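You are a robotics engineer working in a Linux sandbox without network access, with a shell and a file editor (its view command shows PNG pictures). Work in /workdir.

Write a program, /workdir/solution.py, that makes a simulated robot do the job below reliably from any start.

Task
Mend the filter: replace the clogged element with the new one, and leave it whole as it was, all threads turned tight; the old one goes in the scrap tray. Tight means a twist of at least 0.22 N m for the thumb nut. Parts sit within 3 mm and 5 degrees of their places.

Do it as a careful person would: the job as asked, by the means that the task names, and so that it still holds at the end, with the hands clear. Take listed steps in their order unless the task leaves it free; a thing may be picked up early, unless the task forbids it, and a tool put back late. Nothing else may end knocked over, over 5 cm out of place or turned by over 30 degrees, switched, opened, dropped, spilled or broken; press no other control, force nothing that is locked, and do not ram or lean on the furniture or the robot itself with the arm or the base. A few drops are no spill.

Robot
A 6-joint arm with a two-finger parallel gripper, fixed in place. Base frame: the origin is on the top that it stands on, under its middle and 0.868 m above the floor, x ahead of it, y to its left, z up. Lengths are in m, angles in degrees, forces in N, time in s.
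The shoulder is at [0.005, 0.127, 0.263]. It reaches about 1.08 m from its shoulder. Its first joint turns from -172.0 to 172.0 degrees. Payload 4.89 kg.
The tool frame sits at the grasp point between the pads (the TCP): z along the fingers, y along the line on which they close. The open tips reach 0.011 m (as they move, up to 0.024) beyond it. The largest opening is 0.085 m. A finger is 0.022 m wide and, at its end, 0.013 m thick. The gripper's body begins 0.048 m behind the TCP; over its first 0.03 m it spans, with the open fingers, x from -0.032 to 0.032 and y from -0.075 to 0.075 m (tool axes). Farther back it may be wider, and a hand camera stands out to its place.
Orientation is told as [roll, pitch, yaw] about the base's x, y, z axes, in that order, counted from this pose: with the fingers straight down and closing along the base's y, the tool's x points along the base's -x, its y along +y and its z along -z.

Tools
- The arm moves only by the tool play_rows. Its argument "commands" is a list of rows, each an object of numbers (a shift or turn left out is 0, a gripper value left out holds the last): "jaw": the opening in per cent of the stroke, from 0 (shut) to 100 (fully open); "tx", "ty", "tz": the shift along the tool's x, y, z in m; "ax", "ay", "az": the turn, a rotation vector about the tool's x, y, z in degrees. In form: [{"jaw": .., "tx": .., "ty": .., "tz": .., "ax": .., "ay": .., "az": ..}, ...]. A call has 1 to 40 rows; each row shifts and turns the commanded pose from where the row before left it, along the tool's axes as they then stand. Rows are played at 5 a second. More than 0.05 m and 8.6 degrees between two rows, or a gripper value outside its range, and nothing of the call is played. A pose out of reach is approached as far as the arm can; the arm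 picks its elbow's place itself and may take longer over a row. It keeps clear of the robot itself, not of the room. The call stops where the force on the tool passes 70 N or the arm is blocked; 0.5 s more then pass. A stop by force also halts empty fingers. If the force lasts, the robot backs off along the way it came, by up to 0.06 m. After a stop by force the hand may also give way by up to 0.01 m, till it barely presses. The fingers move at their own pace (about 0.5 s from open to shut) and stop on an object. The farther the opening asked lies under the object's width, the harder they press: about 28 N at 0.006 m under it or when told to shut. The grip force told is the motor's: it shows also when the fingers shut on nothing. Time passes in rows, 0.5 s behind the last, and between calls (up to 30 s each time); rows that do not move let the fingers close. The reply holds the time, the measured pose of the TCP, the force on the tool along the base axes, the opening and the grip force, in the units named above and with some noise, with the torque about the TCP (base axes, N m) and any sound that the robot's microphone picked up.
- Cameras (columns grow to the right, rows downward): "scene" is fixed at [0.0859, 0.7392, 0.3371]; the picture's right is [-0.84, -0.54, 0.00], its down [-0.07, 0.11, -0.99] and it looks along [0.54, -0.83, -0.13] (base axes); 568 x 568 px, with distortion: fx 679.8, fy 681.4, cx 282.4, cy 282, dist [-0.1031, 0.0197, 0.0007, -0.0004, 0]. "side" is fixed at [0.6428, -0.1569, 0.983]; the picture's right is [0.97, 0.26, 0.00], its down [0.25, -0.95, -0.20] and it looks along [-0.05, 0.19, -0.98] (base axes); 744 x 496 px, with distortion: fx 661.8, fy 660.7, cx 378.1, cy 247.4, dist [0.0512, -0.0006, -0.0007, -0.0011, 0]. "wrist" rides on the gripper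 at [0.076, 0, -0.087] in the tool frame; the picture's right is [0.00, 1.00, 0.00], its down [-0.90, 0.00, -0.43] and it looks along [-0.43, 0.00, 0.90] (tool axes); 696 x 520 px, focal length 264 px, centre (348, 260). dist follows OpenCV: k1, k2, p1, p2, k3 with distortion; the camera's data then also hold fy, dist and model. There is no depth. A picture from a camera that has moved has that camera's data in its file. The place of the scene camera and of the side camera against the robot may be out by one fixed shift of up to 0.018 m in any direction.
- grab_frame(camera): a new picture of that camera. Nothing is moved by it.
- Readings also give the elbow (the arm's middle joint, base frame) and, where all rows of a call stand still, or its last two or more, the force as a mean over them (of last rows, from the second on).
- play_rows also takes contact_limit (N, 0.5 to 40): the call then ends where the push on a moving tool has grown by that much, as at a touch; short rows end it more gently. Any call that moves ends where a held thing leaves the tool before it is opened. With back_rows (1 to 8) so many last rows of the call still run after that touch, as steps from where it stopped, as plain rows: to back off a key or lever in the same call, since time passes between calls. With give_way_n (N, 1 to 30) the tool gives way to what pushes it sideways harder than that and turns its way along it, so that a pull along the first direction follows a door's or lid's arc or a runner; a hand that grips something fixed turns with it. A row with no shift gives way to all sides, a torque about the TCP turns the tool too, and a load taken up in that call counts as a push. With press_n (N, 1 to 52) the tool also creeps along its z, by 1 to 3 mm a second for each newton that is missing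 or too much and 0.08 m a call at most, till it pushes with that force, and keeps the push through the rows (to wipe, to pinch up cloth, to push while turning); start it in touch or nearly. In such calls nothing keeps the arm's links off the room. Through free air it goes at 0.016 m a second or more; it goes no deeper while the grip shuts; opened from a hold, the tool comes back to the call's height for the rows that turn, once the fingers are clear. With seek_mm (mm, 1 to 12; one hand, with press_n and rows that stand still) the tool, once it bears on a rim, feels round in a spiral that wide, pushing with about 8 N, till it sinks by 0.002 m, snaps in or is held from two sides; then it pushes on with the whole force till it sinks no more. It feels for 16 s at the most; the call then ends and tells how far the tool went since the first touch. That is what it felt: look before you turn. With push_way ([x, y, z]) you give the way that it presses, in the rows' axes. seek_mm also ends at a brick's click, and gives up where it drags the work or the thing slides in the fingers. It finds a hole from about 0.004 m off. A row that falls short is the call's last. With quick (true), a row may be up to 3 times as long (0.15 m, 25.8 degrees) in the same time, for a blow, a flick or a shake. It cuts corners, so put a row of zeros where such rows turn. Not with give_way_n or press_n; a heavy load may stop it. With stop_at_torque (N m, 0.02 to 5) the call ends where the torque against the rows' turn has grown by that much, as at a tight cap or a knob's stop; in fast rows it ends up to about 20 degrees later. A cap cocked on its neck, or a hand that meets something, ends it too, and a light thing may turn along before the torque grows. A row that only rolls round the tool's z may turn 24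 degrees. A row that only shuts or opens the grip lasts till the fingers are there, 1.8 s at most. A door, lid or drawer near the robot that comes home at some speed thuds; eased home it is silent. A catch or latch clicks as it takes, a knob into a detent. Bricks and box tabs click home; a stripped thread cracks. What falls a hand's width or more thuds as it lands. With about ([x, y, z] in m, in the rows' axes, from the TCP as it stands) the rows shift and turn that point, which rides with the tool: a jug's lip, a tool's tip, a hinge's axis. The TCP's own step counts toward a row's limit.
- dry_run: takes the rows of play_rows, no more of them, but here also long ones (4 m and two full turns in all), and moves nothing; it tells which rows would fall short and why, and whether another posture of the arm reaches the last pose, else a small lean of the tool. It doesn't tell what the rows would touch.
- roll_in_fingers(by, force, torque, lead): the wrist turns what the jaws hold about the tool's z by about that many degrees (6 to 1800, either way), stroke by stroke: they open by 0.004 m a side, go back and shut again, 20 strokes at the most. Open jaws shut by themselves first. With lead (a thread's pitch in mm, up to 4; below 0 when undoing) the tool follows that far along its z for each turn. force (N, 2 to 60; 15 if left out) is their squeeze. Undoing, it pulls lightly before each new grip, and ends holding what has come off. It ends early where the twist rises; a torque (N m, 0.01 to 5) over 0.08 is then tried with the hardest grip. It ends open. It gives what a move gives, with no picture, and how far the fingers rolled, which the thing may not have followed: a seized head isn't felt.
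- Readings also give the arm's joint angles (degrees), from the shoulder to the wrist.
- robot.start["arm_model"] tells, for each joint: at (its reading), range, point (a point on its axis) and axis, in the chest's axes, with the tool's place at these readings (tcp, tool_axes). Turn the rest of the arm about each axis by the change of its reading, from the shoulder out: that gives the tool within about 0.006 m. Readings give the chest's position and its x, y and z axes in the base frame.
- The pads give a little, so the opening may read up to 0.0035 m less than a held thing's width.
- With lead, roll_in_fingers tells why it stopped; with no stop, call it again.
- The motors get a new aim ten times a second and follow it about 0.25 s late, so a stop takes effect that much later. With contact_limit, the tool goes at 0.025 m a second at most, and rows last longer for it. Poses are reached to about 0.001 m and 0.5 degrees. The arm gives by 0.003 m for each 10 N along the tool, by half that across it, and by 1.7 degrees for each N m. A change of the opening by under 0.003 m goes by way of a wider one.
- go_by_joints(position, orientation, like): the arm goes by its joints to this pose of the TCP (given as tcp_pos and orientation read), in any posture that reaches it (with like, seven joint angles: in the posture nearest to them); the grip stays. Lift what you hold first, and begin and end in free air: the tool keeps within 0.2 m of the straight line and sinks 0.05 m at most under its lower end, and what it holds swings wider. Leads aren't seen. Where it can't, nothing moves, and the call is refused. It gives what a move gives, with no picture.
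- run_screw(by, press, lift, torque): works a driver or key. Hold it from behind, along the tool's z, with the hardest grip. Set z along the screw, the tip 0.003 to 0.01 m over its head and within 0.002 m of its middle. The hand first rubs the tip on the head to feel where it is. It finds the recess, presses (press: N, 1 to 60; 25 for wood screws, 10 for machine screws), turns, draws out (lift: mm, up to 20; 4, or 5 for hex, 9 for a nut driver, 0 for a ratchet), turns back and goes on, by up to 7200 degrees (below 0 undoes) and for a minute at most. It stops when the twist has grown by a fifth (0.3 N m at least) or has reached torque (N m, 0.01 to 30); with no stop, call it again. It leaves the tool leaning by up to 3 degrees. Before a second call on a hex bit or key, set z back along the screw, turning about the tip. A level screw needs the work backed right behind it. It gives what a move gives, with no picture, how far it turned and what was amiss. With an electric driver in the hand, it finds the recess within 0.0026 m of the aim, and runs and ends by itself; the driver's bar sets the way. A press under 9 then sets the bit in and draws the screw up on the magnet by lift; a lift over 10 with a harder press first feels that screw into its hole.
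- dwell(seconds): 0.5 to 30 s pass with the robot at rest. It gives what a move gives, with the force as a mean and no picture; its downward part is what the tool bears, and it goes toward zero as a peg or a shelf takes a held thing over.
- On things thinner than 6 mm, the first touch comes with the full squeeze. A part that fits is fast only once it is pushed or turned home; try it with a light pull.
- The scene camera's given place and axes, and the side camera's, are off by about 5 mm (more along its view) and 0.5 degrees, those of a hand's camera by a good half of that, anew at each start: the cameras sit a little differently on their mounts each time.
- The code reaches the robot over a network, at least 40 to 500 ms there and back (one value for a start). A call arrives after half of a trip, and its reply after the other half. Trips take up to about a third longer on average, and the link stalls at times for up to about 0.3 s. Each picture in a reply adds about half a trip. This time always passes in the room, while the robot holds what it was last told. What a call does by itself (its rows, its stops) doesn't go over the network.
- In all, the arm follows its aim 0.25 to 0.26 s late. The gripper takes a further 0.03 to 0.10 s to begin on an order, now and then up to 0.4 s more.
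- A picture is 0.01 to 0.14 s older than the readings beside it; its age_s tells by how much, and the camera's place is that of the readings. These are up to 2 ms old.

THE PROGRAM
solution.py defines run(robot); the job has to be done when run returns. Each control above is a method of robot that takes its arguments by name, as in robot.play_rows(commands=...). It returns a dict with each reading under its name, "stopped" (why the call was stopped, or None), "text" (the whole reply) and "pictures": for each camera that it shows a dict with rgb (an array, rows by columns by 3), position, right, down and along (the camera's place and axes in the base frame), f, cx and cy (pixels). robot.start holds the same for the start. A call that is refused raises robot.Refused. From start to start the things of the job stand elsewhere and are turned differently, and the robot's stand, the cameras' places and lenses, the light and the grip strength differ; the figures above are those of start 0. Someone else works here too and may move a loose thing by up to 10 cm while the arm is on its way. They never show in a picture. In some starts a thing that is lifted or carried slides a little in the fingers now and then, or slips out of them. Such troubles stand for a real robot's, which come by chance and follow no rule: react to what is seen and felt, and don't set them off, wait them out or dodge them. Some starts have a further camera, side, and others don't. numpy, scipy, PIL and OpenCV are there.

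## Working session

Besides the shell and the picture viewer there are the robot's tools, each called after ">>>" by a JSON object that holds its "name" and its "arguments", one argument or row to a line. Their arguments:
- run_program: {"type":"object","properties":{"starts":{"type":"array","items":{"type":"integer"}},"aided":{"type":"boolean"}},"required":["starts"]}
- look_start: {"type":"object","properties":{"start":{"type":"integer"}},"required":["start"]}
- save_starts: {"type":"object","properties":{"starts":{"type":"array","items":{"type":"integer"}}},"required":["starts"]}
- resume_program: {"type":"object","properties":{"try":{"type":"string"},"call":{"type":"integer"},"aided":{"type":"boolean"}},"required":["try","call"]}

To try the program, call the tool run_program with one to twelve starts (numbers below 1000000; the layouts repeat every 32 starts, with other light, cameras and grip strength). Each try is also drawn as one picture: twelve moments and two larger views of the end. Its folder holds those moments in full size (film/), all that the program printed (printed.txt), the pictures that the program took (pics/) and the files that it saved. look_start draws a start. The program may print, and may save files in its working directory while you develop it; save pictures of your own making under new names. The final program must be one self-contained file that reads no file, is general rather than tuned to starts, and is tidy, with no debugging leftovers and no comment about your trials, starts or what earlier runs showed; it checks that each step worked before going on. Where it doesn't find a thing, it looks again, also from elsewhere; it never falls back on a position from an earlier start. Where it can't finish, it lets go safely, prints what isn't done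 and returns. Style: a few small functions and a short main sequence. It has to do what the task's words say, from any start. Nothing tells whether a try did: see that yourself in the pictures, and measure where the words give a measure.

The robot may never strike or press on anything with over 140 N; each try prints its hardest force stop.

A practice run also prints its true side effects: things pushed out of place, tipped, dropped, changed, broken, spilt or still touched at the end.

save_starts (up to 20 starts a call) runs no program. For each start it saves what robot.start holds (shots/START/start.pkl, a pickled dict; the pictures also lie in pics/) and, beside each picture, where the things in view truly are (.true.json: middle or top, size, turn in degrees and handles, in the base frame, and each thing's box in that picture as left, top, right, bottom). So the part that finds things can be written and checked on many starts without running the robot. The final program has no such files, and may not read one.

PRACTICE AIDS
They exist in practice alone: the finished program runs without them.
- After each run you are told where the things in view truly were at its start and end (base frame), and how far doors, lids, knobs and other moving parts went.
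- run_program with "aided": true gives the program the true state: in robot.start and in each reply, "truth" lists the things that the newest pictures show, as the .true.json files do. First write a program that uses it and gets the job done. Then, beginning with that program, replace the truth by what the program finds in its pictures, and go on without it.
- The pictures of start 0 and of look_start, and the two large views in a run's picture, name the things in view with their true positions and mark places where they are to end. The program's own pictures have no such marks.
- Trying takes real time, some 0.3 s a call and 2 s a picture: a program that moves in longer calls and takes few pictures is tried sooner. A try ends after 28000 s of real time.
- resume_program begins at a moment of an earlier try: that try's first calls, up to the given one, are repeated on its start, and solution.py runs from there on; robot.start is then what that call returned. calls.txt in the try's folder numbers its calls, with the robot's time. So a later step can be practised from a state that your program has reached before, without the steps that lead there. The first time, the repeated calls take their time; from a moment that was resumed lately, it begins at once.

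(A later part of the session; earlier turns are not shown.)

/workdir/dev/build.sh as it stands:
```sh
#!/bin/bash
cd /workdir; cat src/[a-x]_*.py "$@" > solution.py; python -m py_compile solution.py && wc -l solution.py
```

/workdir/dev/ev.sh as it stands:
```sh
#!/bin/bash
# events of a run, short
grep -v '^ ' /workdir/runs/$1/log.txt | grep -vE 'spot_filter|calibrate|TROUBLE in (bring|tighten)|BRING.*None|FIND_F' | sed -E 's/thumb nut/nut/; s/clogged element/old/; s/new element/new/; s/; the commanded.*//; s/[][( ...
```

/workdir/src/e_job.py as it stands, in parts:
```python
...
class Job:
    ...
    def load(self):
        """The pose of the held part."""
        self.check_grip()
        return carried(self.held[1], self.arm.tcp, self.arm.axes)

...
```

```bash
cd /workdir && cp dev/final_039.py solution.py; for r in runs/045_*; do echo $r; grep -E 'LEANT|HARDEST|Traceback' $r/log.txt; dev/ev.sh ${r#runs/} 110 | grep -vE 'FIT' | grep -A14 'STAGED'; done
```

```text
runs/045_start322
STAGED .424 -.047 .033 0 0 1.0 .437 .003 .027 0 0 1.0
SPOT new 108 110 .438 .001 .029 0 0 1.0 .88 err .6 -2.0 2.5 tilt 0/0 6s
TROUBLE in pick something is in the way of the fingers at the new
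SPOT nut 120 122 .539 .011 .01 0 0 1.0 .87 err 0 -.1 -.5 tilt 0/0 8s
SPOT bowl 124 126 .425 -.049 .033 0 0 1.0 .75 err -.1 -.3 0 tilt 0/0 4s
SPOT bowl 128 130 .424 -.049 .034 0 0 1.0 .63 err -.9 .1 1.5 tilt 0/0 4s
PICK bowl .2 19.8 -60.0 hold -.006 0 .026 .342 0 -.94 err 1.2 -2.4 -.6 tilt 0/0
PUT .499 -.063 .033 -.005 .001 1.0 .1 19.6 -29.8
SPOT new 145 147 .437 .004 .027 0 0 1.0 .66 err -.2 .6 0 tilt 0/0 5s
PICK new 0 10.3 14.9 hold -.004 0 .023 .174 0 -.985 err 1.7 -.1 .1 tilt 0/0
PUT .653 .033 .066 .001 -.009 1.0 .4 10.2 -14.2
SPOT new 164 166 .65 .033 .068 0 0 1.0 .67 err -.2 -.8 1.0 tilt 0/0 4s
BRING new filter True
SPOT bowl 168 170 .498 -.063 .033 0 0 1.0 .77 err .7 -.9 0 tilt 0/0 4s
PICK bowl .2 -.2 -30.0 hold -.001 0 .024 0 0 -1.0 err .1 -.1 .4 tilt 0/0
runs/045_start332
STAGED .525 .072 .033 0 0 1.0 .525 .124 .027 0 0 1.0
SPOT new 109 111 .526 .123 .027 0 0 1.0 .89 err .5 .3 0 tilt 0/0 5s
TROUBLE in pick something is in the way of the fingers at the new
SPOT nut 121 123 .587 .062 .01 0 0 1.0 .81 err -.8 0 -.5 tilt 0/0 8s
SPOT bowl 125 127 .527 .071 .033 0 0 1.0 .56 err -1.4 1.0 0 tilt 0/0 4s
SPOT bowl 129 131 .527 .071 .033 0 0 1.0 .58 err -.8 .7 0 tilt 0/0 3s
PICK bowl .2 .3 -45.1 hold 0 0 .024 0 0 -1.0 err -.3 1.4 .3 tilt 0/0
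PUT .5 .024 .034 -.002 0 1.0 0 -.3 -15.0
SPOT new 146 148 .526 .124 .027 0 0 1.0 .78 err .6 .6 0 tilt 0/0 6s
PICK new .3 .1 .1 hold -.002 0 .022 0 0 -1.0 err .3 -.2 .4 tilt 0/0
PUT .7 .086 .066 .005 -.003 1.0 .2 .3 .0
SPOT new 165 167 .7 .085 .067 0 0 1.0 .7 err -.3 .1 0 tilt 0/0 3s
BRING new filter True
SPOT bowl 169 171 .5 .023 .033 0 0 1.0 .45 err -1.0 .2 0 tilt 0/0 3s
PICK bowl .1 .2 -15.1 hold 0 0 .023 0 0 -1.0 err -.8 .6 1.6 tilt 0/0
```

```bash
cd /workdir && rm -rf dev/src_045 && cp -r src dev/src_045 && dev/build.sh && cp solution.py dev/final_045.py && awk 'length>120' solution.py; diff dev/final_039.py dev/final_045.py; dev/build.sh dev/harness.py
```

```text
1013 solution.py
540a541,543
>     def ahead(self):
>         return unit(at(self.filter - SHOULDER, 0))
> 
579a583,585
>         # Tall things may stand beside the stretch of bench that is worked on: keep the wrist over it, or high.
>         aside = np.abs((arm.wrist - SHOULDER) @ np.cross(UP, self.ahead()))
>         stray = np.minimum(over(aside, .27), over(.33, arm.wrist[..., 2])).max(-1)
582c588
<         return lean / 50 + roll / 500 + over(lean, 55) + over(roll, 150) + lane / 3 + blocked + 100 * reach
---
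>         return lean / 50 + roll / 500 + over(lean, 55) + over(roll, 150) + lane / 3 + blocked + 100 * (stray + reach)
680,681c686
<         ahead = unit(at(self.filter - SHOULDER, 0))
<         return [at(first, 0)] + [self.filter + far * ahead for far in (0, .15, -.15, .3)]
---
>         return [at(first, 0)] + [self.filter + far * self.ahead() for far in (0, .15, -.15, .3)]
950a956,966
>     def make_room(self, part):
>         """Move aside any loose part that is right beside this one."""
>         for other, pose in list(self.where.items()):
>             if other is part or self.on_filter(pose) or apart(pose, self.where[part]) > .15:
>                 continue
>             pose = self.find(other)
>             if apart(pose, self.where[part]) < part.radius + other.radius + PLAY:
>                 self.felt, goals = [], self.on_bench(other, pose)
>                 self.pick(other, pose, goals)
>                 self.put(goals)
> 
952a969,970
>         if self.felt and not self.on_filter(self.where[part]):
>             self.make_room(part)
1084 solution.py
```

>>> {"name": "run_program", "arguments": {
  "starts": [363,365,367,368,369,370,373,374,381,353,358,359]
}}

```text
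start 363: the program ran to its end; ended at 830 s after 196 calls; force stops 0; side effects: none; picture: runs/046_start363/film.png
truly, at the start (base frame, m): element middle [0.857, -0.071, 0.027], turned -176.0 degrees; filter bowl middle [0.8, 0.015, 0.073], turned 0.0 degrees; thumb nut middle [0.8, 0.015, 0.116], turned 0.0 degrees; clogged element middle [0.8, 0.015, 0.067], turned 0.0 degrees; scrap tray top [0.63, 0.01, 0.004], turned 0.0 degrees; black plate middle [0.484, 0.25, 0.008], turned 1.0 degrees; black plate middle [0.41, 0.25, 0.008], turned -2.0 degrees; engraved plate middle [0.615, 0.25, 0.008], turned 1.0 degrees; infeed tray middle [0.41, 0.25, 0.007], turned 0.0 degrees; black plate middle [0.335, 0.25, 0.008], turned 1.0 degrees; outfeed tray middle [0.69, 0.25, 0.007], turned 0.0 degrees; buffer tray middle [0.48, 0.44, 0.007], turned 0.0 degrees; engraving bit middle [0.682, 0.46, 0.032], turned 0.0 degrees; scrap tray middle [0.63, 0.01, 0.011], turned 0.0 degrees; engraving bit middle [0.714, 0.46, 0.032], turned 0.0 degrees
truly, at the end (base frame, m): element middle [0.8, 0.015, 0.067], turned -123.0 degrees; filter bowl middle [0.8, 0.016, 0.073], turned 0.0 degrees; thumb nut middle [0.8, 0.015, 0.116], turned -120.0 degrees; clogged element middle [0.635, 0.011, 0.031], turned 0.0 degrees; scrap tray top [0.63, 0.01, 0.004], turned 0.0 degrees; scrap tray middle [0.63, 0.01, 0.011], turned 0.0 degrees; engraved plate middle [0.615, 0.25, 0.008], turned 1.0 degrees; outfeed tray middle [0.69, 0.25, 0.007], turned 0.0 degrees; black plate middle [0.484, 0.25, 0.008], turned 1.0 degrees; top tool cabinet drawer middle [0.785, 0.041, -0.169], slid to 0.0 (shut 0.0, open 0.375); black plate middle [0.41, 0.25, 0.008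], turned -2.0 degrees; infeed tray middle [0.41, 0.25, 0.007], turned 0.0 degrees; chip brush middle [0.845, 0.275, 0.008], turned 90.0 degrees; black plate middle [0.335, 0.25, 0.008], turned 1.0 degrees
truly, parts that move: top tool cabinet drawer slides from 0 (shut) to 375 (open) mm: 0 at the start, 0 to 0 on the way, 0 at the end; second tool cabinet drawer slides from 0 (shut) to 375 (open) mm: 0 at the start, 0 to 0 on the way, 0 at the end; gauge lift lever turns from 0 (shut) to 50 (open) degrees: -0 at the start, -0 to -0 on the way, -0 at the end; gauge plunger slides from 0 (shut) to 26 (open) mm: -0 at the start, -0 to -0 on the way, -0 at the end
Trying again: stopped in row 8: the held thing left the tool; the commanded pose is now the measured one
The filter is mended.

start 365: the program ran to its end; ended at 197 s after 75 calls; force stops 0; side effects: none; picture: runs/046_start365/film.png
truly, at the start (base frame, m): element middle [1.011, 0.025, 0.027], turned -153.0 degrees; filter bowl middle [0.8, 0.015, 0.073], turned 0.0 degrees; thumb nut middle [0.8, 0.015, 0.116], turned 0.0 degrees; clogged element middle [0.8, 0.015, 0.067], turned 0.0 degrees; scrap tray top [0.63, 0.01, 0.004], turned 0.0 degrees; black plate middle [0.41, 0.25, 0.008], turned -2.0 degrees; black plate middle [0.335, 0.25, 0.008], turned 1.0 degrees; infeed tray middle [0.41, 0.25, 0.007], turned 0.0 degrees; black plate middle [0.484, 0.25, 0.008], turned 0.0 degrees
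truly, at the end (base frame, m): element middle [1.011, 0.025, 0.027], turned -153.0 degrees; filter bowl middle [0.8, 0.015, 0.073], turned 0.0 degrees; thumb nut middle [0.8, 0.015, 0.116], turned 0.0 degrees; clogged element middle [0.8, 0.015, 0.067], turned 0.0 degrees; scrap tray top [0.63, 0.01, 0.004], turned 0.0 degrees; scrap tray middle [0.63, 0.01, 0.011], turned 0.0 degrees; outfeed tray middle [0.69, 0.25, 0.007], turned 0.0 degrees; engraved plate middle [0.615, 0.25, 0.008], turned 1.0 degrees; chip brush middle [0.845, 0.275, 0.008], turned 90.0 degrees
Trying again: out of reach, approached as far as the arm can
Trying again: out of reach, approached as far as the arm can
Trying again: out of reach, approached as far as the arm can
Trying again: out of reach, approached as far as the arm can
Trying again: out of reach, approached as far as the arm can
Trying again: out of reach, approached as far as the arm can
Trying again: out of reach, approached as far as the arm can
Trying again: out of reach, approached as far as the arm can
Trying again: out of reach, approached as far as the arm can
Trying again: out of reach, approached as far as the arm can
Trying again: out of reach, approached as far as the arm can
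Trying again: out of reach, approached as far as the arm can
Stopped: too many attempts. Not done: finding the things, taking the nut off, taking the bowl off, scrapping the clogged element, fitting the new element, fitting the bowl, fitting and tightening the nut, checking the scrap tray

start 367: the program ran to its end; ended at 894 s after 194 calls; force stops 0; side effects: none; picture: runs/046_start367/film.png
truly, at the start (base frame, m): element middle [1.037, 0.039, 0.027], turned 107.0 degrees; filter bowl middle [0.8, 0.015, 0.073], turned 0.0 degrees; thumb nut middle [0.8, 0.015, 0.116], turned 0.0 degrees; clogged element middle [0.8, 0.015, 0.067], turned 0.0 degrees; scrap tray top [0.63, 0.01, 0.004], turned 0.0 degrees; black plate middle [0.484, 0.25, 0.008], turned 0.0 degrees; black plate middle [0.41, 0.25, 0.008], turned -2.0 degrees; infeed tray middle [0.41, 0.25, 0.007], turned 0.0 degrees; black plate middle [0.335, 0.25, 0.008], turned 1.0 degrees; engraved plate middle [0.615, 0.25, 0.008], turned 1.0 degrees; scrap tray middle [0.63, 0.01, 0.011], turned 0.0 degrees; outfeed tray middle [0.69, 0.25, 0.007], turned 0.0 degrees; buffer tray middle [0.48, 0.44, 0.007], turned 0.0 degrees
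truly, at the end (base frame, m): element middle [0.799, 0.015, 0.067], turned -46.0 degrees; filter bowl middle [0.8, 0.016, 0.073], turned 1.0 degrees; thumb nut middle [0.8, 0.015, 0.116], turned -42.0 degrees; clogged element middle [0.631, 0.015, 0.031], turned 0.0 degrees; scrap tray top [0.63, 0.01, 0.004], turned 0.0 degrees; scrap tray middle [0.63, 0.01, 0.011], turned 0.0 degrees; engraved plate middle [0.615, 0.25, 0.008], turned 1.0 degrees; outfeed tray middle [0.69, 0.25, 0.007], turned 0.0 degrees; black plate middle [0.484, 0.25, 0.008], turned 0.0 degrees; black plate middle [0.41, 0.25, 0.008], turned -2.0 degrees; top tool cabinet drawer middle [0.785, 0.041, -0.169], slid to 0.0 (shut 0.0, open 0.375); infeed tray middle [0.41, 0.25, 0.007], turned 0.0 degrees; chip brush middle [0.845, 0.275, 0.008], turned 90.0 degrees; black plate middle [0.335, 0.25, 0.008], turned 1.0 degrees
truly, parts that move: top tool cabinet drawer slides from 0 (shut) to 375 (open) mm: 0 at the start, 0 to 0 on the way, 0 at the end; second tool cabinet drawer slides from 0 (shut) to 375 (open) mm: 0 at the start, 0 to 0 on the way, 0 at the end; gauge lift lever turns from 0 (shut) to 50 (open) degrees: -0 at the start, -0 to -0 on the way, -0 at the end; gauge plunger slides from 0 (shut) to 26 (open) mm: -0 at the start, -0 to -0 on the way, -0 at the end; third tool cabinet drawer slides from 0 (shut) to 375 (open) mm: 0 at the start, 0 to 0 on the way, 0 at the end; bench scale tare button slides from 0 (shut) to 2 (open) mm: -0 at the start, -0 to -0 on the way, -0 at the end
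Trying again: the fingers missed the new element
The filter is mended.

start 368: the program ran to its end; ended at 800 s after 189 calls; force stops 0; side effects: none; picture: runs/046_start368/film.png
truly, at the start (base frame, m): element middle [1.01, -0.006, 0.027], turned -109.0 degrees; filter bowl middle [0.8, 0.015, 0.073], turned 0.0 degrees; thumb nut middle [0.8, 0.015, 0.116], turned 0.0 degrees; clogged element middle [0.8, 0.015, 0.067], turned 0.0 degrees; scrap tray top [0.63, 0.01, 0.004], turned 0.0 degrees; scrap tray middle [0.63, 0.01, 0.011], turned 0.0 degrees
truly, at the end (base frame, m): element middle [0.8, 0.015, 0.067], turned -123.0 degrees; filter bowl middle [0.799, 0.015, 0.073], turned 0.0 degrees; thumb nut middle [0.8, 0.015, 0.116], turned -44.0 degrees; clogged element middle [0.632, 0.012, 0.031], turned 0.0 degrees; scrap tray top [0.63, 0.01, 0.004], turned 0.0 degrees; scrap tray middle [0.63, 0.01, 0.011], turned 0.0 degrees; engraved plate middle [0.615, 0.25, 0.008], turned 1.0 degrees; outfeed tray middle [0.69, 0.25, 0.007], turned 0.0 degrees; black plate middle [0.484, 0.25, 0.008], turned 0.0 degrees; top tool cabinet drawer middle [0.785, 0.041, -0.169], slid to 0.0 (shut 0.0, open 0.375); black plate middle [0.41, 0.25, 0.008], turned -2.0 degrees; infeed tray middle [0.41, 0.25, 0.007], turned 0.0 degrees; chip brush middle [0.845, 0.275, 0.008], turned 90.0 degrees; black plate middle [0.335, 0.25, 0.008], turned 1.0 degrees
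truly, parts that move: top tool cabinet drawer slides from 0 (shut) to 375 (open) mm: 0 at the start, 0 to 0 on the way, 0 at the end; second tool cabinet drawer slides from 0 (shut) to 375 (open) mm: 0 at the start, 0 to 0 on the way, 0 at the end; gauge lift lever turns from 0 (shut) to 50 (open) degrees: -0 at the start, -0 to -0 on the way, -0 at the end; gauge plunger slides from 0 (shut) to 26 (open) mm: -0 at the start, -0 to -0 on the way, -0 at the end; third tool cabinet drawer slides from 0 (shut) to 375 (open) mm: 0 at the start, 0 to 0 on the way, 0 at the end; bench scale tare button slides from 0 (shut) to 2 (open) mm: -0 at the start, -0 to -0 on the way, -0 at the end
Trying again: the bowl has moved
The filter is mended.

start 369: the program ran to its end; ended at 867 s after 190 calls; force stops 0; side effects: none; picture: runs/046_start369/film.png
truly, at the start (base frame, m): element middle [0.916, 0.119, 0.027], turned 162.0 degrees; filter bowl middle [0.8, 0.015, 0.073], turned 0.0 degrees; thumb nut middle [0.8, 0.015, 0.116], turned 0.0 degrees; clogged element middle [0.8, 0.015, 0.067], turned 0.0 degrees; scrap tray top [0.63, 0.01, 0.004], turned 0.0 degrees
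truly, at the end (base frame, m): element middle [0.8, 0.015, 0.067], turned 148.0 degrees; filter bowl middle [0.8, 0.016, 0.073], turned 1.0 degrees; thumb nut middle [0.8, 0.015, 0.116], turned -74.0 degrees; clogged element middle [0.63, 0.012, 0.031], turned 0.0 degrees; scrap tray top [0.63, 0.01, 0.004], turned 0.0 degrees; scrap tray middle [0.63, 0.01, 0.011], turned 0.0 degrees; engraved plate middle [0.615, 0.25, 0.008], turned 1.0 degrees; outfeed tray middle [0.69, 0.25, 0.007], turned 0.0 degrees; black plate middle [0.484, 0.25, 0.008], turned 0.0 degrees; black plate middle [0.41, 0.25, 0.008], turned -2.0 degrees; infeed tray middle [0.41, 0.25, 0.007], turned 0.0 degrees; top tool cabinet drawer middle [0.785, 0.041, -0.169], slid to 0.0 (shut 0.0, open 0.375); chip brush middle [0.845, 0.275, 0.008], turned 90.0 degrees; black plate middle [0.335, 0.25, 0.008], turned 1.0 degrees
truly, parts that move: top tool cabinet drawer slides from 0 (shut) to 375 (open) mm: 0 at the start, 0 to 0 on the way, 0 at the end; gauge lift lever turns from 0 (shut) to 50 (open) degrees: -0 at the start, -0 to -0 on the way, -0 at the end; gauge plunger slides from 0 (shut) to 26 (open) mm: -0 at the start, -0 to -0 on the way, -0 at the end; third tool cabinet drawer slides from 0 (shut) to 375 (open) mm: 0 at the start, 0 to 0 on the way, 0 at the end; second tool cabinet drawer slides from 0 (shut) to 375 (open) mm: 0 at the start, 0 to 0 on the way, 0 at the end; bench scale tare button slides from 0 (shut) to 2 (open) mm: -0 at the start, -0 to -0 on the way, -0 at the end
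Trying again: the new element has moved
The filter is mended.

start 370: the program ran to its end; ended at 782 s after 176 calls; force stops 0; side effects: none; picture: runs/046_start370/film.png
truly, at the start (base frame, m): element middle [0.737, -0.075, 0.027], turned -176.0 degrees; filter bowl middle [0.8, 0.015, 0.073], turned 0.0 degrees; thumb nut middle [0.8, 0.015, 0.116], turned 0.0 degrees; clogged element middle [0.8, 0.015, 0.067], turned 0.0 degrees; scrap tray top [0.63, 0.01, 0.004], turned 0.0 degrees; buffer tray middle [0.48, 0.44, 0.007], turned 0.0 degrees; black plate middle [0.41, 0.25, 0.008], turned -2.0 degrees; infeed tray middle [0.41, 0.25, 0.007], turned 0.0 degrees; black plate middle [0.335, 0.25, 0.008], turned 1.0 degrees; black plate middle [0.484, 0.25, 0.008], turned 0.0 degrees
truly, at the end (base frame, m): element middle [0.8, 0.016, 0.067], turned -100.0 degrees; filter bowl middle [0.8, 0.015, 0.073], turned 0.0 degrees; thumb nut middle [0.8, 0.015, 0.116], turned -43.0 degrees; clogged element middle [0.631, 0.012, 0.031], turned 0.0 degrees; scrap tray top [0.63, 0.01, 0.004], turned 0.0 degrees; scrap tray middle [0.63, 0.01, 0.011], turned 0.0 degrees; engraved plate middle [0.615, 0.25, 0.008], turned 1.0 degrees; outfeed tray middle [0.69, 0.25, 0.007], turned 0.0 degrees; black plate middle [0.484, 0.25, 0.008], turned 0.0 degrees; black plate middle [0.41, 0.25, 0.008], turned -2.0 degrees; top tool cabinet drawer middle [0.785, 0.041, -0.169], slid to 0.0 (shut 0.0, open 0.375); infeed tray middle [0.41, 0.25, 0.007], turned 0.0 degrees; chip brush middle [0.845, 0.275, 0.008], turned 90.0 degrees; black plate middle [0.335, 0.25, 0.008], turned 1.0 degrees
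truly, parts that move: top tool cabinet drawer slides from 0 (shut) to 375 (open) mm: 0 at the start, 0 to 0 on the way, 0 at the end; gauge plunger slides from 0 (shut) to 26 (open) mm: -0 at the start, -0 to -0 on the way, -0 at the end; second tool cabinet drawer slides from 0 (shut) to 375 (open) mm: 0 at the start, 0 to 0 on the way, 0 at the end
The filter is mended.

start 373: the program ran to its end; ended at 874 s after 180 calls; force stops 0; side effects: none; picture: runs/046_start373/film.png
truly, at the start (base frame, m): element middle [0.914, 0.07, 0.027], turned -57.0 degrees; filter bowl middle [0.8, 0.015, 0.073], turned 0.0 degrees; thumb nut middle [0.8, 0.015, 0.116], turned 0.0 degrees; clogged element middle [0.8, 0.015, 0.067], turned 0.0 degrees; scrap tray top [0.63, 0.01, 0.004], turned 0.0 degrees; scrap tray middle [0.63, 0.01, 0.011], turned 0.0 degrees; engraved plate middle [0.615, 0.25, 0.008], turned 1.0 degrees; outfeed tray middle [0.69, 0.25, 0.007], turned 0.0 degrees; black plate middle [0.484, 0.25, 0.008], turned 0.0 degrees; black plate middle [0.41, 0.25, 0.008], turned -2.0 degrees; infeed tray middle [0.41, 0.25, 0.007], turned 0.0 degrees
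truly, at the end (base frame, m): element middle [0.8, 0.015, 0.067], turned -73.0 degrees; filter bowl middle [0.8, 0.016, 0.073], turned -1.0 degrees; thumb nut middle [0.8, 0.015, 0.116], turned -42.0 degrees; clogged element middle [0.63, 0.007, 0.031], turned -1.0 degrees; scrap tray top [0.63, 0.01, 0.004], turned 0.0 degrees; scrap tray middle [0.63, 0.01, 0.011], turned 0.0 degrees; engraved plate middle [0.615, 0.25, 0.008], turned 1.0 degrees; outfeed tray middle [0.69, 0.25, 0.007], turned 0.0 degrees; black plate middle [0.484, 0.25, 0.008], turned 0.0 degrees; top tool cabinet drawer middle [0.785, 0.041, -0.169], slid to 0.0 (shut 0.0, open 0.375); black plate middle [0.41, 0.25, 0.008], turned -2.0 degrees; infeed tray middle [0.41, 0.25, 0.007], turned 0.0 degrees; chip brush middle [0.845, 0.275, 0.008], turned 90.0 degrees; black plate middle [0.335, 0.25, 0.008], turned 1.0 degrees
truly, parts that move: top tool cabinet drawer slides from 0 (shut) to 375 (open) mm: 0 at the start, 0 to 0 on the way, 0 at the end; second tool cabinet drawer slides from 0 (shut) to 375 (open) mm: 0 at the start, 0 to 0 on the way, 0 at the end; gauge lift lever turns from 0 (shut) to 50 (open) degrees: -0 at the start, -0 to -0 on the way, -0 at the end; gauge plunger slides from 0 (shut) to 26 (open) mm: -0 at the start, -0 to -0 on the way, -0 at the end; bench scale tare button slides from 0 (shut) to 2 (open) mm: -0 at the start, -0 to -0 on the way, -0 at the end
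The filter is mended.

start 374: the program ran to its end; ended at 774 s after 177 calls; force stops 0; side effects: none; picture: runs/046_start374/film.png
truly, at the start (base frame, m): element middle [1.011, 0.081, 0.027], turned -11.0 degrees; filter bowl middle [0.8, 0.015, 0.073], turned 0.0 degrees; thumb nut middle [0.8, 0.015, 0.116], turned 0.0 degrees; clogged element middle [0.8, 0.015, 0.067], turned 0.0 degrees; scrap tray top [0.63, 0.01, 0.004], turned 0.0 degrees; scrap tray middle [0.63, 0.01, 0.011], turned 0.0 degrees
truly, at the end (base frame, m): element middle [0.8, 0.015, 0.067], turned -20.0 degrees; filter bowl middle [0.8, 0.014, 0.073], turned 8.0 degrees; thumb nut middle [0.8, 0.015, 0.116], turned -41.0 degrees; clogged element middle [0.628, 0.012, 0.031], turned 0.0 degrees; scrap tray top [0.63, 0.01, 0.004], turned 0.0 degrees; scrap tray middle [0.63, 0.01, 0.011], turned 0.0 degrees; engraved plate middle [0.615, 0.25, 0.008], turned 1.0 degrees; outfeed tray middle [0.69, 0.25, 0.007], turned 0.0 degrees; black plate middle [0.484, 0.25, 0.008], turned 0.0 degrees; black plate middle [0.41, 0.25, 0.008], turned -2.0 degrees; infeed tray middle [0.41, 0.25, 0.007], turned 0.0 degrees; top tool cabinet drawer middle [0.785, 0.041, -0.169], slid to 0.0 (shut 0.0, open 0.375); chip brush middle [0.845, 0.275, 0.008], turned 90.0 degrees; black plate middle [0.335, 0.25, 0.008], turned 1.0 degrees
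truly, parts that move: top tool cabinet drawer slides from 0 (shut) to 375 (open) mm: 0 at the start, 0 to 0 on the way, 0 at the end; second tool cabinet drawer slides from 0 (shut) to 375 (open) mm: 0 at the start, 0 to 0 on the way, 0 at the end; gauge lift lever turns from 0 (shut) to 50 (open) degrees: -0 at the start, -0 to -0 on the way, -0 at the end; gauge plunger slides from 0 (shut) to 26 (open) mm: -0 at the start, -0 to -0 on the way, -0 at the end; third tool cabinet drawer slides from 0 (shut) to 375 (open) mm: 0 at the start, 0 to 0 on the way, 0 at the end; bench scale tare button slides from 0 (shut) to 2 (open) mm: -0 at the start, -0 to -0 on the way, -0 at the end
The filter is mended.

start 381: the program ran to its end; ended at 805 s after 179 calls; force stops 0; side effects: none; picture: runs/046_start381/film.png
truly, at the start (base frame, m): element middle [0.93, 0.132, 0.027], turned -174.0 degrees; filter bowl middle [0.8, 0.015, 0.073], turned 0.0 degrees; thumb nut middle [0.8, 0.015, 0.116], turned 0.0 degrees; clogged element middle [0.8, 0.015, 0.067], turned 0.0 degrees; scrap tray top [0.63, 0.01, 0.004], turned 0.0 degrees; scrap tray middle [0.63, 0.01, 0.011], turned 0.0 degrees; engraved plate middle [0.615, 0.25, 0.008], turned 1.0 degrees; black plate middle [0.484, 0.25, 0.008], turned 0.0 degrees; outfeed tray middle [0.69, 0.25, 0.007], turned 0.0 degrees; black plate middle [0.41, 0.25, 0.008], turned -2.0 degrees; infeed tray middle [0.41, 0.25, 0.007], turned 0.0 degrees
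truly, at the end (base frame, m): element middle [0.8, 0.015, 0.067], turned -176.0 degrees; filter bowl middle [0.799, 0.015, 0.073], turned 0.0 degrees; thumb nut middle [0.8, 0.015, 0.116], turned 31.0 degrees; clogged element middle [0.633, 0.014, 0.031], turned 0.0 degrees; scrap tray top [0.63, 0.01, 0.004], turned 0.0 degrees; scrap tray middle [0.63, 0.01, 0.011], turned 0.0 degrees; engraved plate middle [0.615, 0.25, 0.008], turned 1.0 degrees; outfeed tray middle [0.69, 0.25, 0.007], turned 0.0 degrees; black plate middle [0.484, 0.25, 0.008], turned 0.0 degrees; black plate middle [0.41, 0.25, 0.008], turned -2.0 degrees; top tool cabinet drawer middle [0.785, 0.041, -0.169], slid to 0.0 (shut 0.0, open 0.375); infeed tray middle [0.41, 0.25, 0.007], turned 0.0 degrees; chip brush middle [0.845, 0.275, 0.008], turned 90.0 degrees; black plate middle [0.335, 0.25, 0.008], turned 1.0 degrees
truly, parts that move: top tool cabinet drawer slides from 0 (shut) to 375 (open) mm: 0 at the start, 0 to 0 on the way, 0 at the end; second tool cabinet drawer slides from 0 (shut) to 375 (open) mm: 0 at the start, 0 to 0 on the way, 0 at the end; gauge lift lever turns from 0 (shut) to 50 (open) degrees: -0 at the start, -0 to -0 on the way, -0 at the end; gauge plunger slides from 0 (shut) to 26 (open) mm: -0 at the start, -0 to -0 on the way, -0 at the end; third tool cabinet drawer slides from 0 (shut) to 375 (open) mm: 0 at the start, 0 to 0 on the way, 0 at the end
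The filter is mended.

start 353: the program ran to its end; ended at 828 s after 176 calls; force stops 0; side effects: none; picture: runs/046_start353/film.png
truly, at the start (base frame, m): element middle [0.455, -0.414, 0.027], turned -95.0 degrees; filter bowl middle [0.484, -0.506, 0.073], turned 135.0 degrees; thumb nut middle [0.484, -0.506, 0.116], turned 135.0 degrees; clogged element middle [0.484, -0.506, 0.067], turned 135.0 degrees; scrap tray top [0.608, -0.622, 0.004], turned 135.0 degrees; gauge lift lever middle [0.05, -0.646, 0.148], turned to -0.0 degrees (shut 0.0, open 50.0); sanding block middle [0.191, -0.516, 0.015], turned 139.0 degrees; gauge plunger middle [0.071, -0.693, 0.069], slid to -0.0 (shut 0.0, open 0.026); sponge middle [0.078, -0.403, 0.016]; chip brush middle [0.269, -0.658, 0.008], turned -135.0 degrees
truly, at the end (base frame, m): element middle [0.484, -0.506, 0.067], turned -96.0 degrees; filter bowl middle [0.484, -0.505, 0.073], turned 139.0 degrees; thumb nut middle [0.484, -0.506, 0.116], turned 99.0 degrees; clogged element middle [0.607, -0.62, 0.031], turned 135.0 degrees; scrap tray top [0.608, -0.622, 0.004], turned 135.0 degrees; scrap tray middle [0.608, -0.622, 0.011], turned 135.0 degrees; engraved plate middle [0.449, -0.803, 0.008], turned 136.0 degrees; outfeed tray middle [0.396, -0.75, 0.007], turned 135.0 degrees; black plate middle [0.542, -0.895, 0.008], turned 136.0 degrees; chip brush middle [0.269, -0.658, 0.008], turned -135.0 degrees; black plate middle [0.594, -0.948, 0.008], turned 133.0 degrees; infeed tray middle [0.594, -0.948, 0.007], turned 135.0 degrees; top tool cabinet drawer middle [0.476, -0.535, -0.169], slid to 0.0 (shut 0.0, open 0.375); black plate middle [0.647, -1.001,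 0.008], turned 136.0 degrees; sanding block middle [0.191, -0.516, 0.015], turned 139.0 degrees; engraving bit middle [0.253, -0.904, 0.032], turned 135.0 degrees
truly, parts that move: gauge lift lever turns from 0 (shut) to 50 (open) degrees: -0 at the start, -0 to -0 on the way, -0 at the end; gauge plunger slides from 0 (shut) to 26 (open) mm: -0 at the start, -0 to -0 on the way, -0 at the end; top tool cabinet drawer slides from 0 (shut) to 375 (open) mm: 0 at the start, 0 to 0 on the way, 0 at the end; second tool cabinet drawer slides from 0 (shut) to 375 (open) mm: 0 at the start, 0 to 0 on the way, 0 at the end; third tool cabinet drawer slides from 0 (shut) to 375 (open) mm: 0 at the start, 0 to 0 on the way, 0 at the end; bench scale tare button slides from 0 (shut) to 2 (open) mm: -0 at the start, -0 to -0 on the way, -0 at the end
The filter is mended.

start 358: the program ran to its end; ended at 809 s after 176 calls; force stops 0; side effects: none; picture: runs/046_start358/film.png
truly, at the start (base frame, m): element middle [0.112, 0.654, 0.027], turned -148.0 degrees; filter bowl middle [0.015, 0.7, 0.073], turned -90.0 degrees; thumb nut middle [0.015, 0.7, 0.116], turned -90.0 degrees; clogged element middle [0.015, 0.7, 0.067], turned -90.0 degrees; scrap tray top [0.01, 0.87, 0.004], turned -90.0 degrees
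truly, at the end (base frame, m): element middle [0.015, 0.7, 0.067], turned 166.0 degrees; filter bowl middle [0.015, 0.7, 0.073], turned -90.0 degrees; thumb nut middle [0.015, 0.7, 0.116], turned -119.0 degrees; clogged element middle [0.006, 0.859, 0.031], turned -90.0 degrees; scrap tray top [0.01, 0.87, 0.004], turned -90.0 degrees; scrap tray middle [0.01, 0.87, 0.011], turned -90.0 degrees; engraved plate middle [0.25, 0.885, 0.008], turned -89.0 degrees; outfeed tray middle [0.25, 0.81, 0.007], turned -90.0 degrees; black plate middle [0.25, 1.016, 0.008], turned -90.0 degrees; chip brush middle [0.275, 0.655, 0.008], turned 0.0 degrees; black plate middle [0.25, 1.09, 0.008], turned -92.0 degrees; infeed tray middle [0.25, 1.09, 0.007], turned -90.0 degrees; black plate middle [0.25, 1.165, 0.008], turned -89.0 degrees; sanding block middle [0.23, 0.5, 0.015], turned -86.0 degrees
truly, parts that move: gauge lift lever turns from 0 (shut) to 50 (open) degrees: -0 at the start, -0 to -0 on the way, -0 at the end; top tool cabinet drawer slides from 0 (shut) to 375 (open) mm: 0 at the start, 0 to 0 on the way, 0 at the end; gauge plunger slides from 0 (shut) to 26 (open) mm: -0 at the start, -0 to -0 on the way, -0 at the end; bench scale tare button slides from 0 (shut) to 2 (open) mm: -0 at the start, -0 to -0 on the way, -0 at the end
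The filter is mended.

start 359: the program ran to its end; ended at 784 s after 177 calls; force stops 0; side effects: none; picture: runs/046_start359/film.png
truly, at the start (base frame, m): element middle [0.399, -0.474, 0.027], turned 158.0 degrees; filter bowl middle [0.555, -0.506, 0.073], turned 135.0 degrees; thumb nut middle [0.555, -0.506, 0.116], turned 135.0 degrees; clogged element middle [0.555, -0.506, 0.067], turned 135.0 degrees; scrap tray top [0.679, -0.622, 0.004], turned 135.0 degrees
truly, at the end (base frame, m): element middle [0.556, -0.505, 0.067], turned 119.0 degrees; filter bowl middle [0.554, -0.505, 0.073], turned 135.0 degrees; thumb nut middle [0.555, -0.506, 0.116], turned 74.0 degrees; clogged element middle [0.68, -0.618, 0.031], turned 88.0 degrees; scrap tray top [0.679, -0.622, 0.004], turned 135.0 degrees; scrap tray middle [0.679, -0.622, 0.011], turned 135.0 degrees; engraved plate middle [0.52, -0.803, 0.008], turned 136.0 degrees; outfeed tray middle [0.467, -0.75, 0.007], turned 135.0 degrees; black plate middle [0.612, -0.895, 0.008], turned 135.0 degrees; chip brush middle [0.339, -0.658, 0.008], turned -135.0 degrees; black plate middle [0.665, -0.948, 0.008], turned 133.0 degrees; infeed tray middle [0.665, -0.948, 0.007], turned 135.0 degrees; top tool cabinet drawer middle [0.547, -0.535, -0.169], slid to 0.0 (shut 0.0, open 0.375); black plate middle [0.718, -1.001, 0.008], turned 136.0 degrees; sanding block middle [0.262, -0.516, 0.015], turned 139.0 degrees; engraving bit middle [0.324, -0.904, 0.032], turned 135.0 degrees
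truly, parts that move: top tool cabinet drawer slides from 0 (shut) to 375 (open) mm: 0 at the start, 0 to 0 on the way, 0 at the end; second tool cabinet drawer slides from 0 (shut) to 375 (open) mm: 0 at the start, 0 to 0 on the way, 0 at the end; gauge lift lever turns from 0 (shut) to 50 (open) degrees: -0 at the start, -0 to -0 on the way, -0 at the end; gauge plunger slides from 0 (shut) to 26 (open) mm: -0 at the start, -0 to -0 on the way, -0 at the end; third tool cabinet drawer slides from 0 (shut) to 375 (open) mm: 0 at the start, 0 to 0 on the way, 0 at the end; bench scale tare button slides from 0 (shut) to 2 (open) mm: -0 at the start, -0 to -0 on the way, -0 at the end
The filter is mended.
```

```bash
cd /workdir && cp dev/final_045.py solution.py; grep -E 'LEANT|HARDEST|Traceback' runs/046_*/log.txt; echo checked $(ls runs/046_*/log.txt | wc -l)
```

```text
checked 12
```

```bash
cd /workdir && head -34 runs/046_start365/log.txt | cut -c1-175
```

```text
 1 dwel {'seconds': 0.5} 0 t 1.1 [0.3748, 0.1042, 0.4127] [-0.1, 0.1, 0.0] F [0.5, 0.9, 0.8] 0.01 gap 0.0851 j [-137.9, -90.0, -137.9]   
FIT spot_filter filter [] [0.798, -0.004] 0.41 
FIT spot_filter filter [] [0.789, 0.018] 0.57 
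FIT spot_filter filter [] [0.797, 0.013] 0.37 
 2 play  12 t 11.8 [0.5638, 0.0126, 0.3414] [0.3, -0.1, 1.3] F [-0.1, 0.1, -0.4] 0.0 gap 0.0851 j [-163.3, -94.8, -164.6]   
FIT spot_filter filter [3] [0.792, 0.017] 0.55 
 4 play  2 t 15.6 [0.5651, 0.0119, 0.3425] [0.2, -0.1, 0.8] F [-0.6, 0.6, 0.5] 0.01 gap 0.0851 j [-163.4, -94.7, -164.2]   
FIND_FILTER [0.792, 0.017, 0.0]
 5 play  11 t 18.2 [0.7347, 0.0154, 0.3179] [0.2, 0.2, 1.3] F [-0.3, 0.1, 1.3] -0.01 gap 0.0851 j [-167.3, -69.9, -168.6]   
TROUBLE in survey out of reach, approached as far as the arm can
 6 play  2 t 19.2 [0.735, 0.0155, 0.3179] [0.2, 0.1, 1.3] F [-0.6, 0.7, -0.5] -0.01 gap 0.0851 j [-167.3, -69.9, -168.6]   
 7 play  1 t 20.1 [0.7332, 0.0149, 0.3172] [0.2, 0.1, 1.3] F [-0.6, 0.2, 0.2] -0.05 gap 0.0851 j [-167.3, -69.8, -168.6]   
FIT spot_filter filter [3] [0.798, -0.004] 0.41 
FIT spot_filter filter [3] [0.789, 0.018] 0.57 
FIT spot_filter filter [3] [0.797, 0.013] 0.37 
 8 play  6 t 29.4 [0.5656, 0.0151, 0.3428] [-0.1, -0.5, 0.9] F [1.0, -0.2, 0.9] 0.0 gap 0.0851 j [-163.0, -94.7, -163.9]   
FIT spot_filter filter [9] [0.793, 0.017] 0.54 
 10 play  2 t 33.5 [0.5659, 0.014, 0.3416] [-0.1, -0.2, 0.9] F [0.6, 0.5, 0.1] 0.04 gap 0.0851 j [-163.1, -94.7, -164.0]   
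FIND_FILTER [0.793, 0.017, 0.0]
 11 play  11 t 36.1 [0.7351, 0.0155, 0.3127] [-0.1, -0.1, 1.4] F [0.3, -0.4, 0.0] -0.01 gap 0.0851 j [-167.2, -72.0, -168.5]   
TROUBLE in survey out of reach, approached as far as the arm can
 12 play  2 t 37.1 [0.7353, 0.0156, 0.3126] [-0.1, -0.2, 1.4] F [-1.1, 0.2, -0.6] 0.0 gap 0.0851 j [-167.2, -72.1, -168.5]   
 13 play  1 t 37.9 [0.7348, 0.0166, 0.3147] [-0.1, -0.2, 1.4] F [-0.1, 0.0, 0.0] 0.04 gap 0.0851 j [-167.2, -71.4, -168.5]   
FIT spot_filter filter [9] [0.798, -0.004] 0.41 
FIT spot_filter filter [9] [0.789, 0.018] 0.57 
FIT spot_filter filter [9] [0.797, 0.013] 0.37 
 14 play  6 t 47.9 [0.5649, 0.0108, 0.3439] [-0.4, 0.1, 0.6] F [1.2, 0.2, -0.5] 0.0 gap 0.0851 j [-163.2, -94.6, -163.9]   
FIT spot_filter filter [15] [0.793, 0.015] 0.53 
 16 play  2 t 51.8 [0.5646, 0.0116, 0.3447] [0.2, 0.2, 0.6] F [0.7, -1.1, -0.4] -0.02 gap 0.0851 j [-163.6, -94.4, -164.2]   
FIND_FILTER [0.793, 0.015, 0.0]
 17 play  11 t 54.2 [0.7321, 0.0141, 0.3183] [0.2, 0.3, 1.1] F [-0.2, 0.4, -0.6] 0.01 gap 0.0851 j [-167.4, -71.3, -168.5]   
TROUBLE in survey out of reach, approached as far as the arm can
 18 play  2 t 55.2 [0.7334, 0.0127, 0.317] [0.2, -0.1, 1.1] F [-0.7, 0.1, -0.2] 0.02 gap 0.0851 j [-167.4, -71.4, -168.5]   
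 19 play  1 t 56.1 [0.7323, 0.0142, 0.3197] [0.2, -0.1, 1.1] F [0.2, 0.1, -0.4] -0.02 gap 0.0851 j [-167.4, -70.9, -168.5]   
```

```bash
cd /workdir && python - <<'E'
import pickle,glob,re,collections
for k in range(32):
    s=pickle.load(open(f'shots/{k}/start.pkl','rb'))
    if k in (0,9,11,13,15,16,17,18,21,22,29) or abs(s['joint angles'][1])>45: print(k,s['tcp_pos'],s['orientation'],s['joint angles'],s['elbow'])
print([ (j['range'],j['axis']) for j in s['arm_model']['joints']] if 'joints' in s['arm_model'] else s['arm_model'])
for f in sorted(glob.glob('runs/*/log.txt')):
    n=int(f.split('start')[1].split('/')[0])
    if n%32==13: print(f[5:18],open(f).readline()[:150].strip())
E
```

```text
0 [0.5119, 0.3398, 0.3243] [0.0, 0.1, 0.0] [23.3, 10.2, 0.0, 96.9, 107.0, 89.9, 23.3] [0.1274, 0.0379, 0.6792]
9 [0.5518, 0.1036, 0.3267] [0.0, 0.0, 0.0] [-3.6, 1.6, 0.0, 106.0, 107.6, 90.0, -3.5] [0.0718, 0.0064, 0.6879]
11 [0.4195, 0.2048, 0.3076] [0.0, -0.1, -0.1] [10.9, -10.5, 0.0, 120.1, 109.6, 90.0, 10.9] [-0.0187, -0.006, 0.6798]
13 [0.4348, 0.353, 0.3982] [0.0, 0.0, 0.0] [28.2, 1.1, 0.0, 95.9, 97.0, 90.0, 28.2] [0.0627, 0.0089, 0.6869]
15 [0.4961, -0.2596, 0.3529] [0.0, 0.0, 0.0] [-46.2, 1.2, 0.0, 102.5, 103.7, 90.0, -46.2] [0.0705, -0.0028, 0.6879]
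16 [0.5324, -0.2618, 0.3309] [0.0, 0.0, 0.0] [-43.4, 6.5, 0.0, 100.2, 106.7, 90.0, -43.4] [0.0969, -0.0296, 0.6843]
17 [0.5268, -0.1958, 0.3544] [0.0, 0.0, 0.0] [-38.2, 0.7, 0.0, 102.8, 103.6, 90.0, -38.2] [0.0693, 0.0008, 0.6869]
18 [0.5478, 0.1207, 0.2819] [0.0, 0.0, 0.0] [-1.6, 3.7, 0.0, 110.9, 114.6, 90.0, -1.6] [0.0894, 0.0042, 0.6872]
21 [0.5499, 0.1132, 0.2823] [0.0, 0.0, 0.0] [-2.4, 3.7, 0.0, 110.9, 114.6, 90.0, -2.4] [0.0867, 0.0077, 0.6844]
22 [0.4228, 0.3683, 0.3904] [0.0, 0.0, 0.0] [30.4, 1.5, 0.0, 96.6, 98.1, 90.0, 30.4] [0.0648, 0.0117, 0.6886]
29 [0.5454, 0.1273, 0.2816] [0.0, 0.0, 0.0] [-0.9, 3.7, 0.0, 110.9, 114.6, 90.0, -0.9] [0.0886, 0.007, 0.6885]Traceback (most recent call last):
  File "<stdin>", line 5, in <module>
KeyError: 'arm_model'
```

View /workdir/runs/046_start365/film.png

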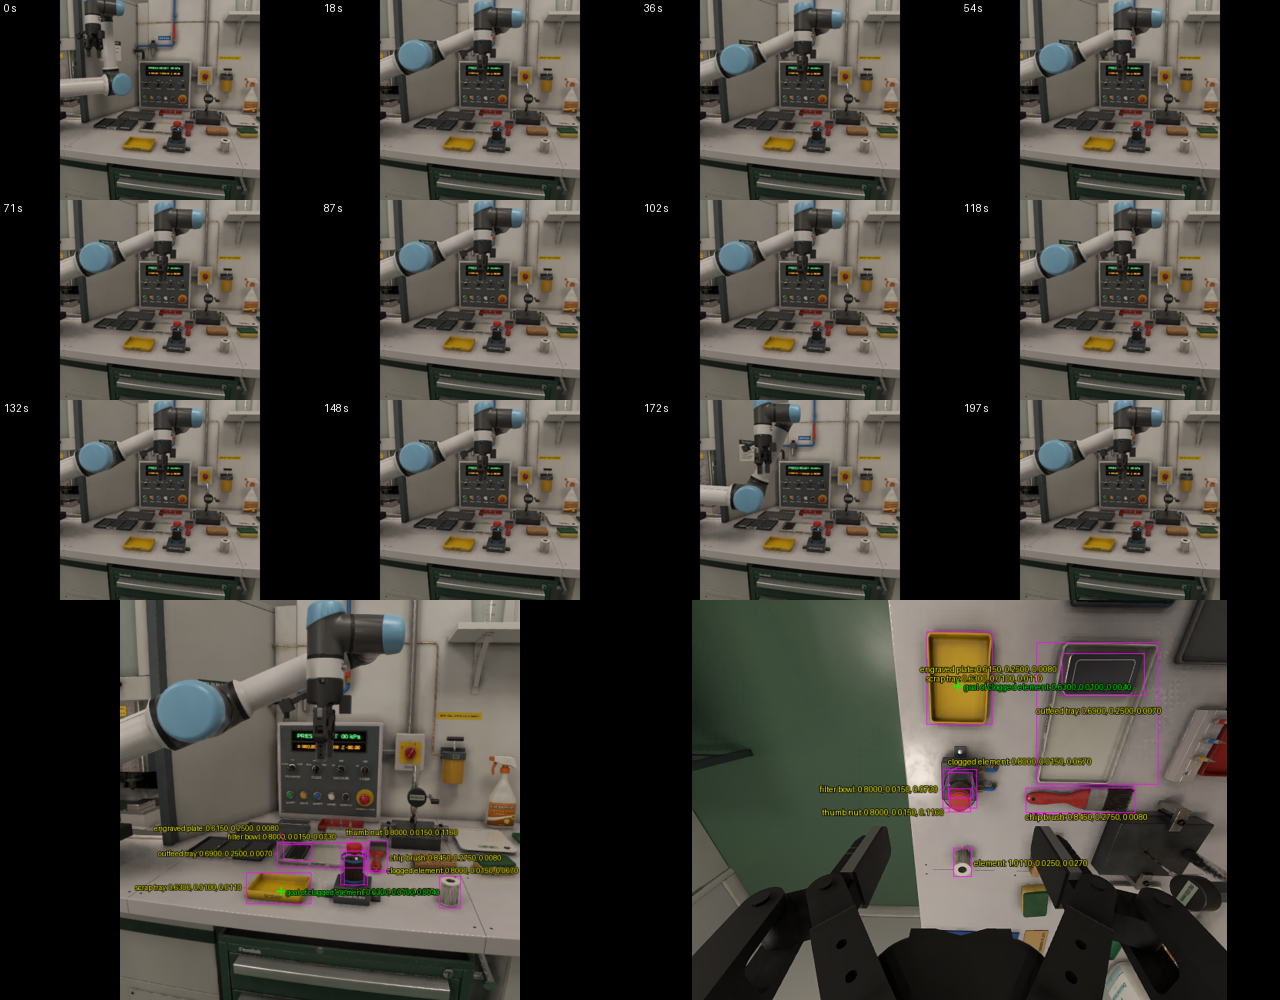

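```bash
cd /workdir && python - <<'E'
import glob,re
seen=set();odd=[]
for f in sorted(glob.glob('runs/*/log.txt')):
    n=int(f.split('start')[1].split('/')[0]); l=open(f).readline()
    m=re.search(r' j (\[.*?\])',l)
    if m and n not in seen:
        seen.add(n); j=eval(m[1])
        if abs(j[1])>30 or abs(j[0])>95: odd.append((n,j))
        if n%32==13: print(n,l[30:62],j)
print(len(seen),odd)
E
du -sh shots
```

```text
77 .3 [0.6358, -0.0886, 0.363] [0.0 [-22.0, 11.2, -22.0]
109 .2 [0.4183, 0.265, 0.3847] [0.0, [19.1, -8.5, 19.1]
173 .2 [0.5587, 0.0492, 0.3386] [0.0 [-9.7, 0.7, -9.7]
365 .1 [0.3748, 0.1042, 0.4127] [-0. [-137.9, -90.0, -137.9]
91 [(159, [105.7, 5.1, 105.7]), (187, [-100.1, 1.6, -100.1]), (293, [-99.7, 18.4, -99.7]), (358, [109.6, 17.8, 109.6]), (365, [-137.9, -90.0, -137.9])]
138M	shots
```

>>> {"name": "save_starts", "arguments": {
  "starts": [365,1005,1037,1069,1101,1133,1001,1003,1007,1008,1009,1010,1013,1014,1021,1033,1035,1039,1040,1041]
}}

```text
shots/365: start.pkl, pics/000_scene.true.json, pics/000_wrist.true.json, pics/000_side.true.json
shots/1005: start.pkl, pics/000_scene.true.json, pics/000_wrist.true.json, pics/000_side.true.json
shots/1037: start.pkl, pics/000_scene.true.json, pics/000_wrist.true.json, pics/000_side.true.json
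shots/1069: start.pkl, pics/000_scene.true.json, pics/000_wrist.true.json, pics/000_side.true.json
shots/1101: start.pkl, pics/000_scene.true.json, pics/000_wrist.true.json, pics/000_side.true.json
shots/1133: start.pkl, pics/000_scene.true.json, pics/000_wrist.true.json, pics/000_side.true.json
shots/1001: start.pkl, pics/000_scene.true.json, pics/000_wrist.true.json, pics/000_side.true.json
shots/1003: start.pkl, pics/000_scene.true.json, pics/000_wrist.true.json, pics/000_side.true.json
shots/1007: start.pkl, pics/000_scene.true.json, pics/000_wrist.true.json, pics/000_side.true.json
shots/1008: start.pkl, pics/000_scene.true.json, pics/000_wrist.true.json, pics/000_side.true.json
shots/1009: start.pkl, pics/000_scene.true.json, pics/000_wrist.true.json, pics/000_side.true.json
shots/1010: start.pkl, pics/000_scene.true.json, pics/000_wrist.true.json, pics/000_side.true.json
shots/1013: start.pkl, pics/000_scene.true.json, pics/000_wrist.true.json, pics/000_side.true.json
shots/1014: start.pkl, pics/000_scene.true.json, pics/000_wrist.true.json, pics/000_side.true.json
shots/1021: start.pkl, pics/000_scene.true.json, pics/000_wrist.true.json, pics/000_side.true.json
shots/1033: start.pkl, pics/000_scene.true.json, pics/000_wrist.true.json, pics/000_side.true.json
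shots/1035: start.pkl, pics/000_scene.true.json, pics/000_wrist.true.json, pics/000_side.true.json
shots/1039: start.pkl, pics/000_scene.true.json, pics/000_wrist.true.json, pics/000_side.true.json
shots/1040: start.pkl, pics/000_scene.true.json, pics/000_wrist.true.json, pics/000_side.true.json
shots/1041: start.pkl, pics/000_scene.true.json, pics/000_wrist.true.json, pics/000_side.true.json
```

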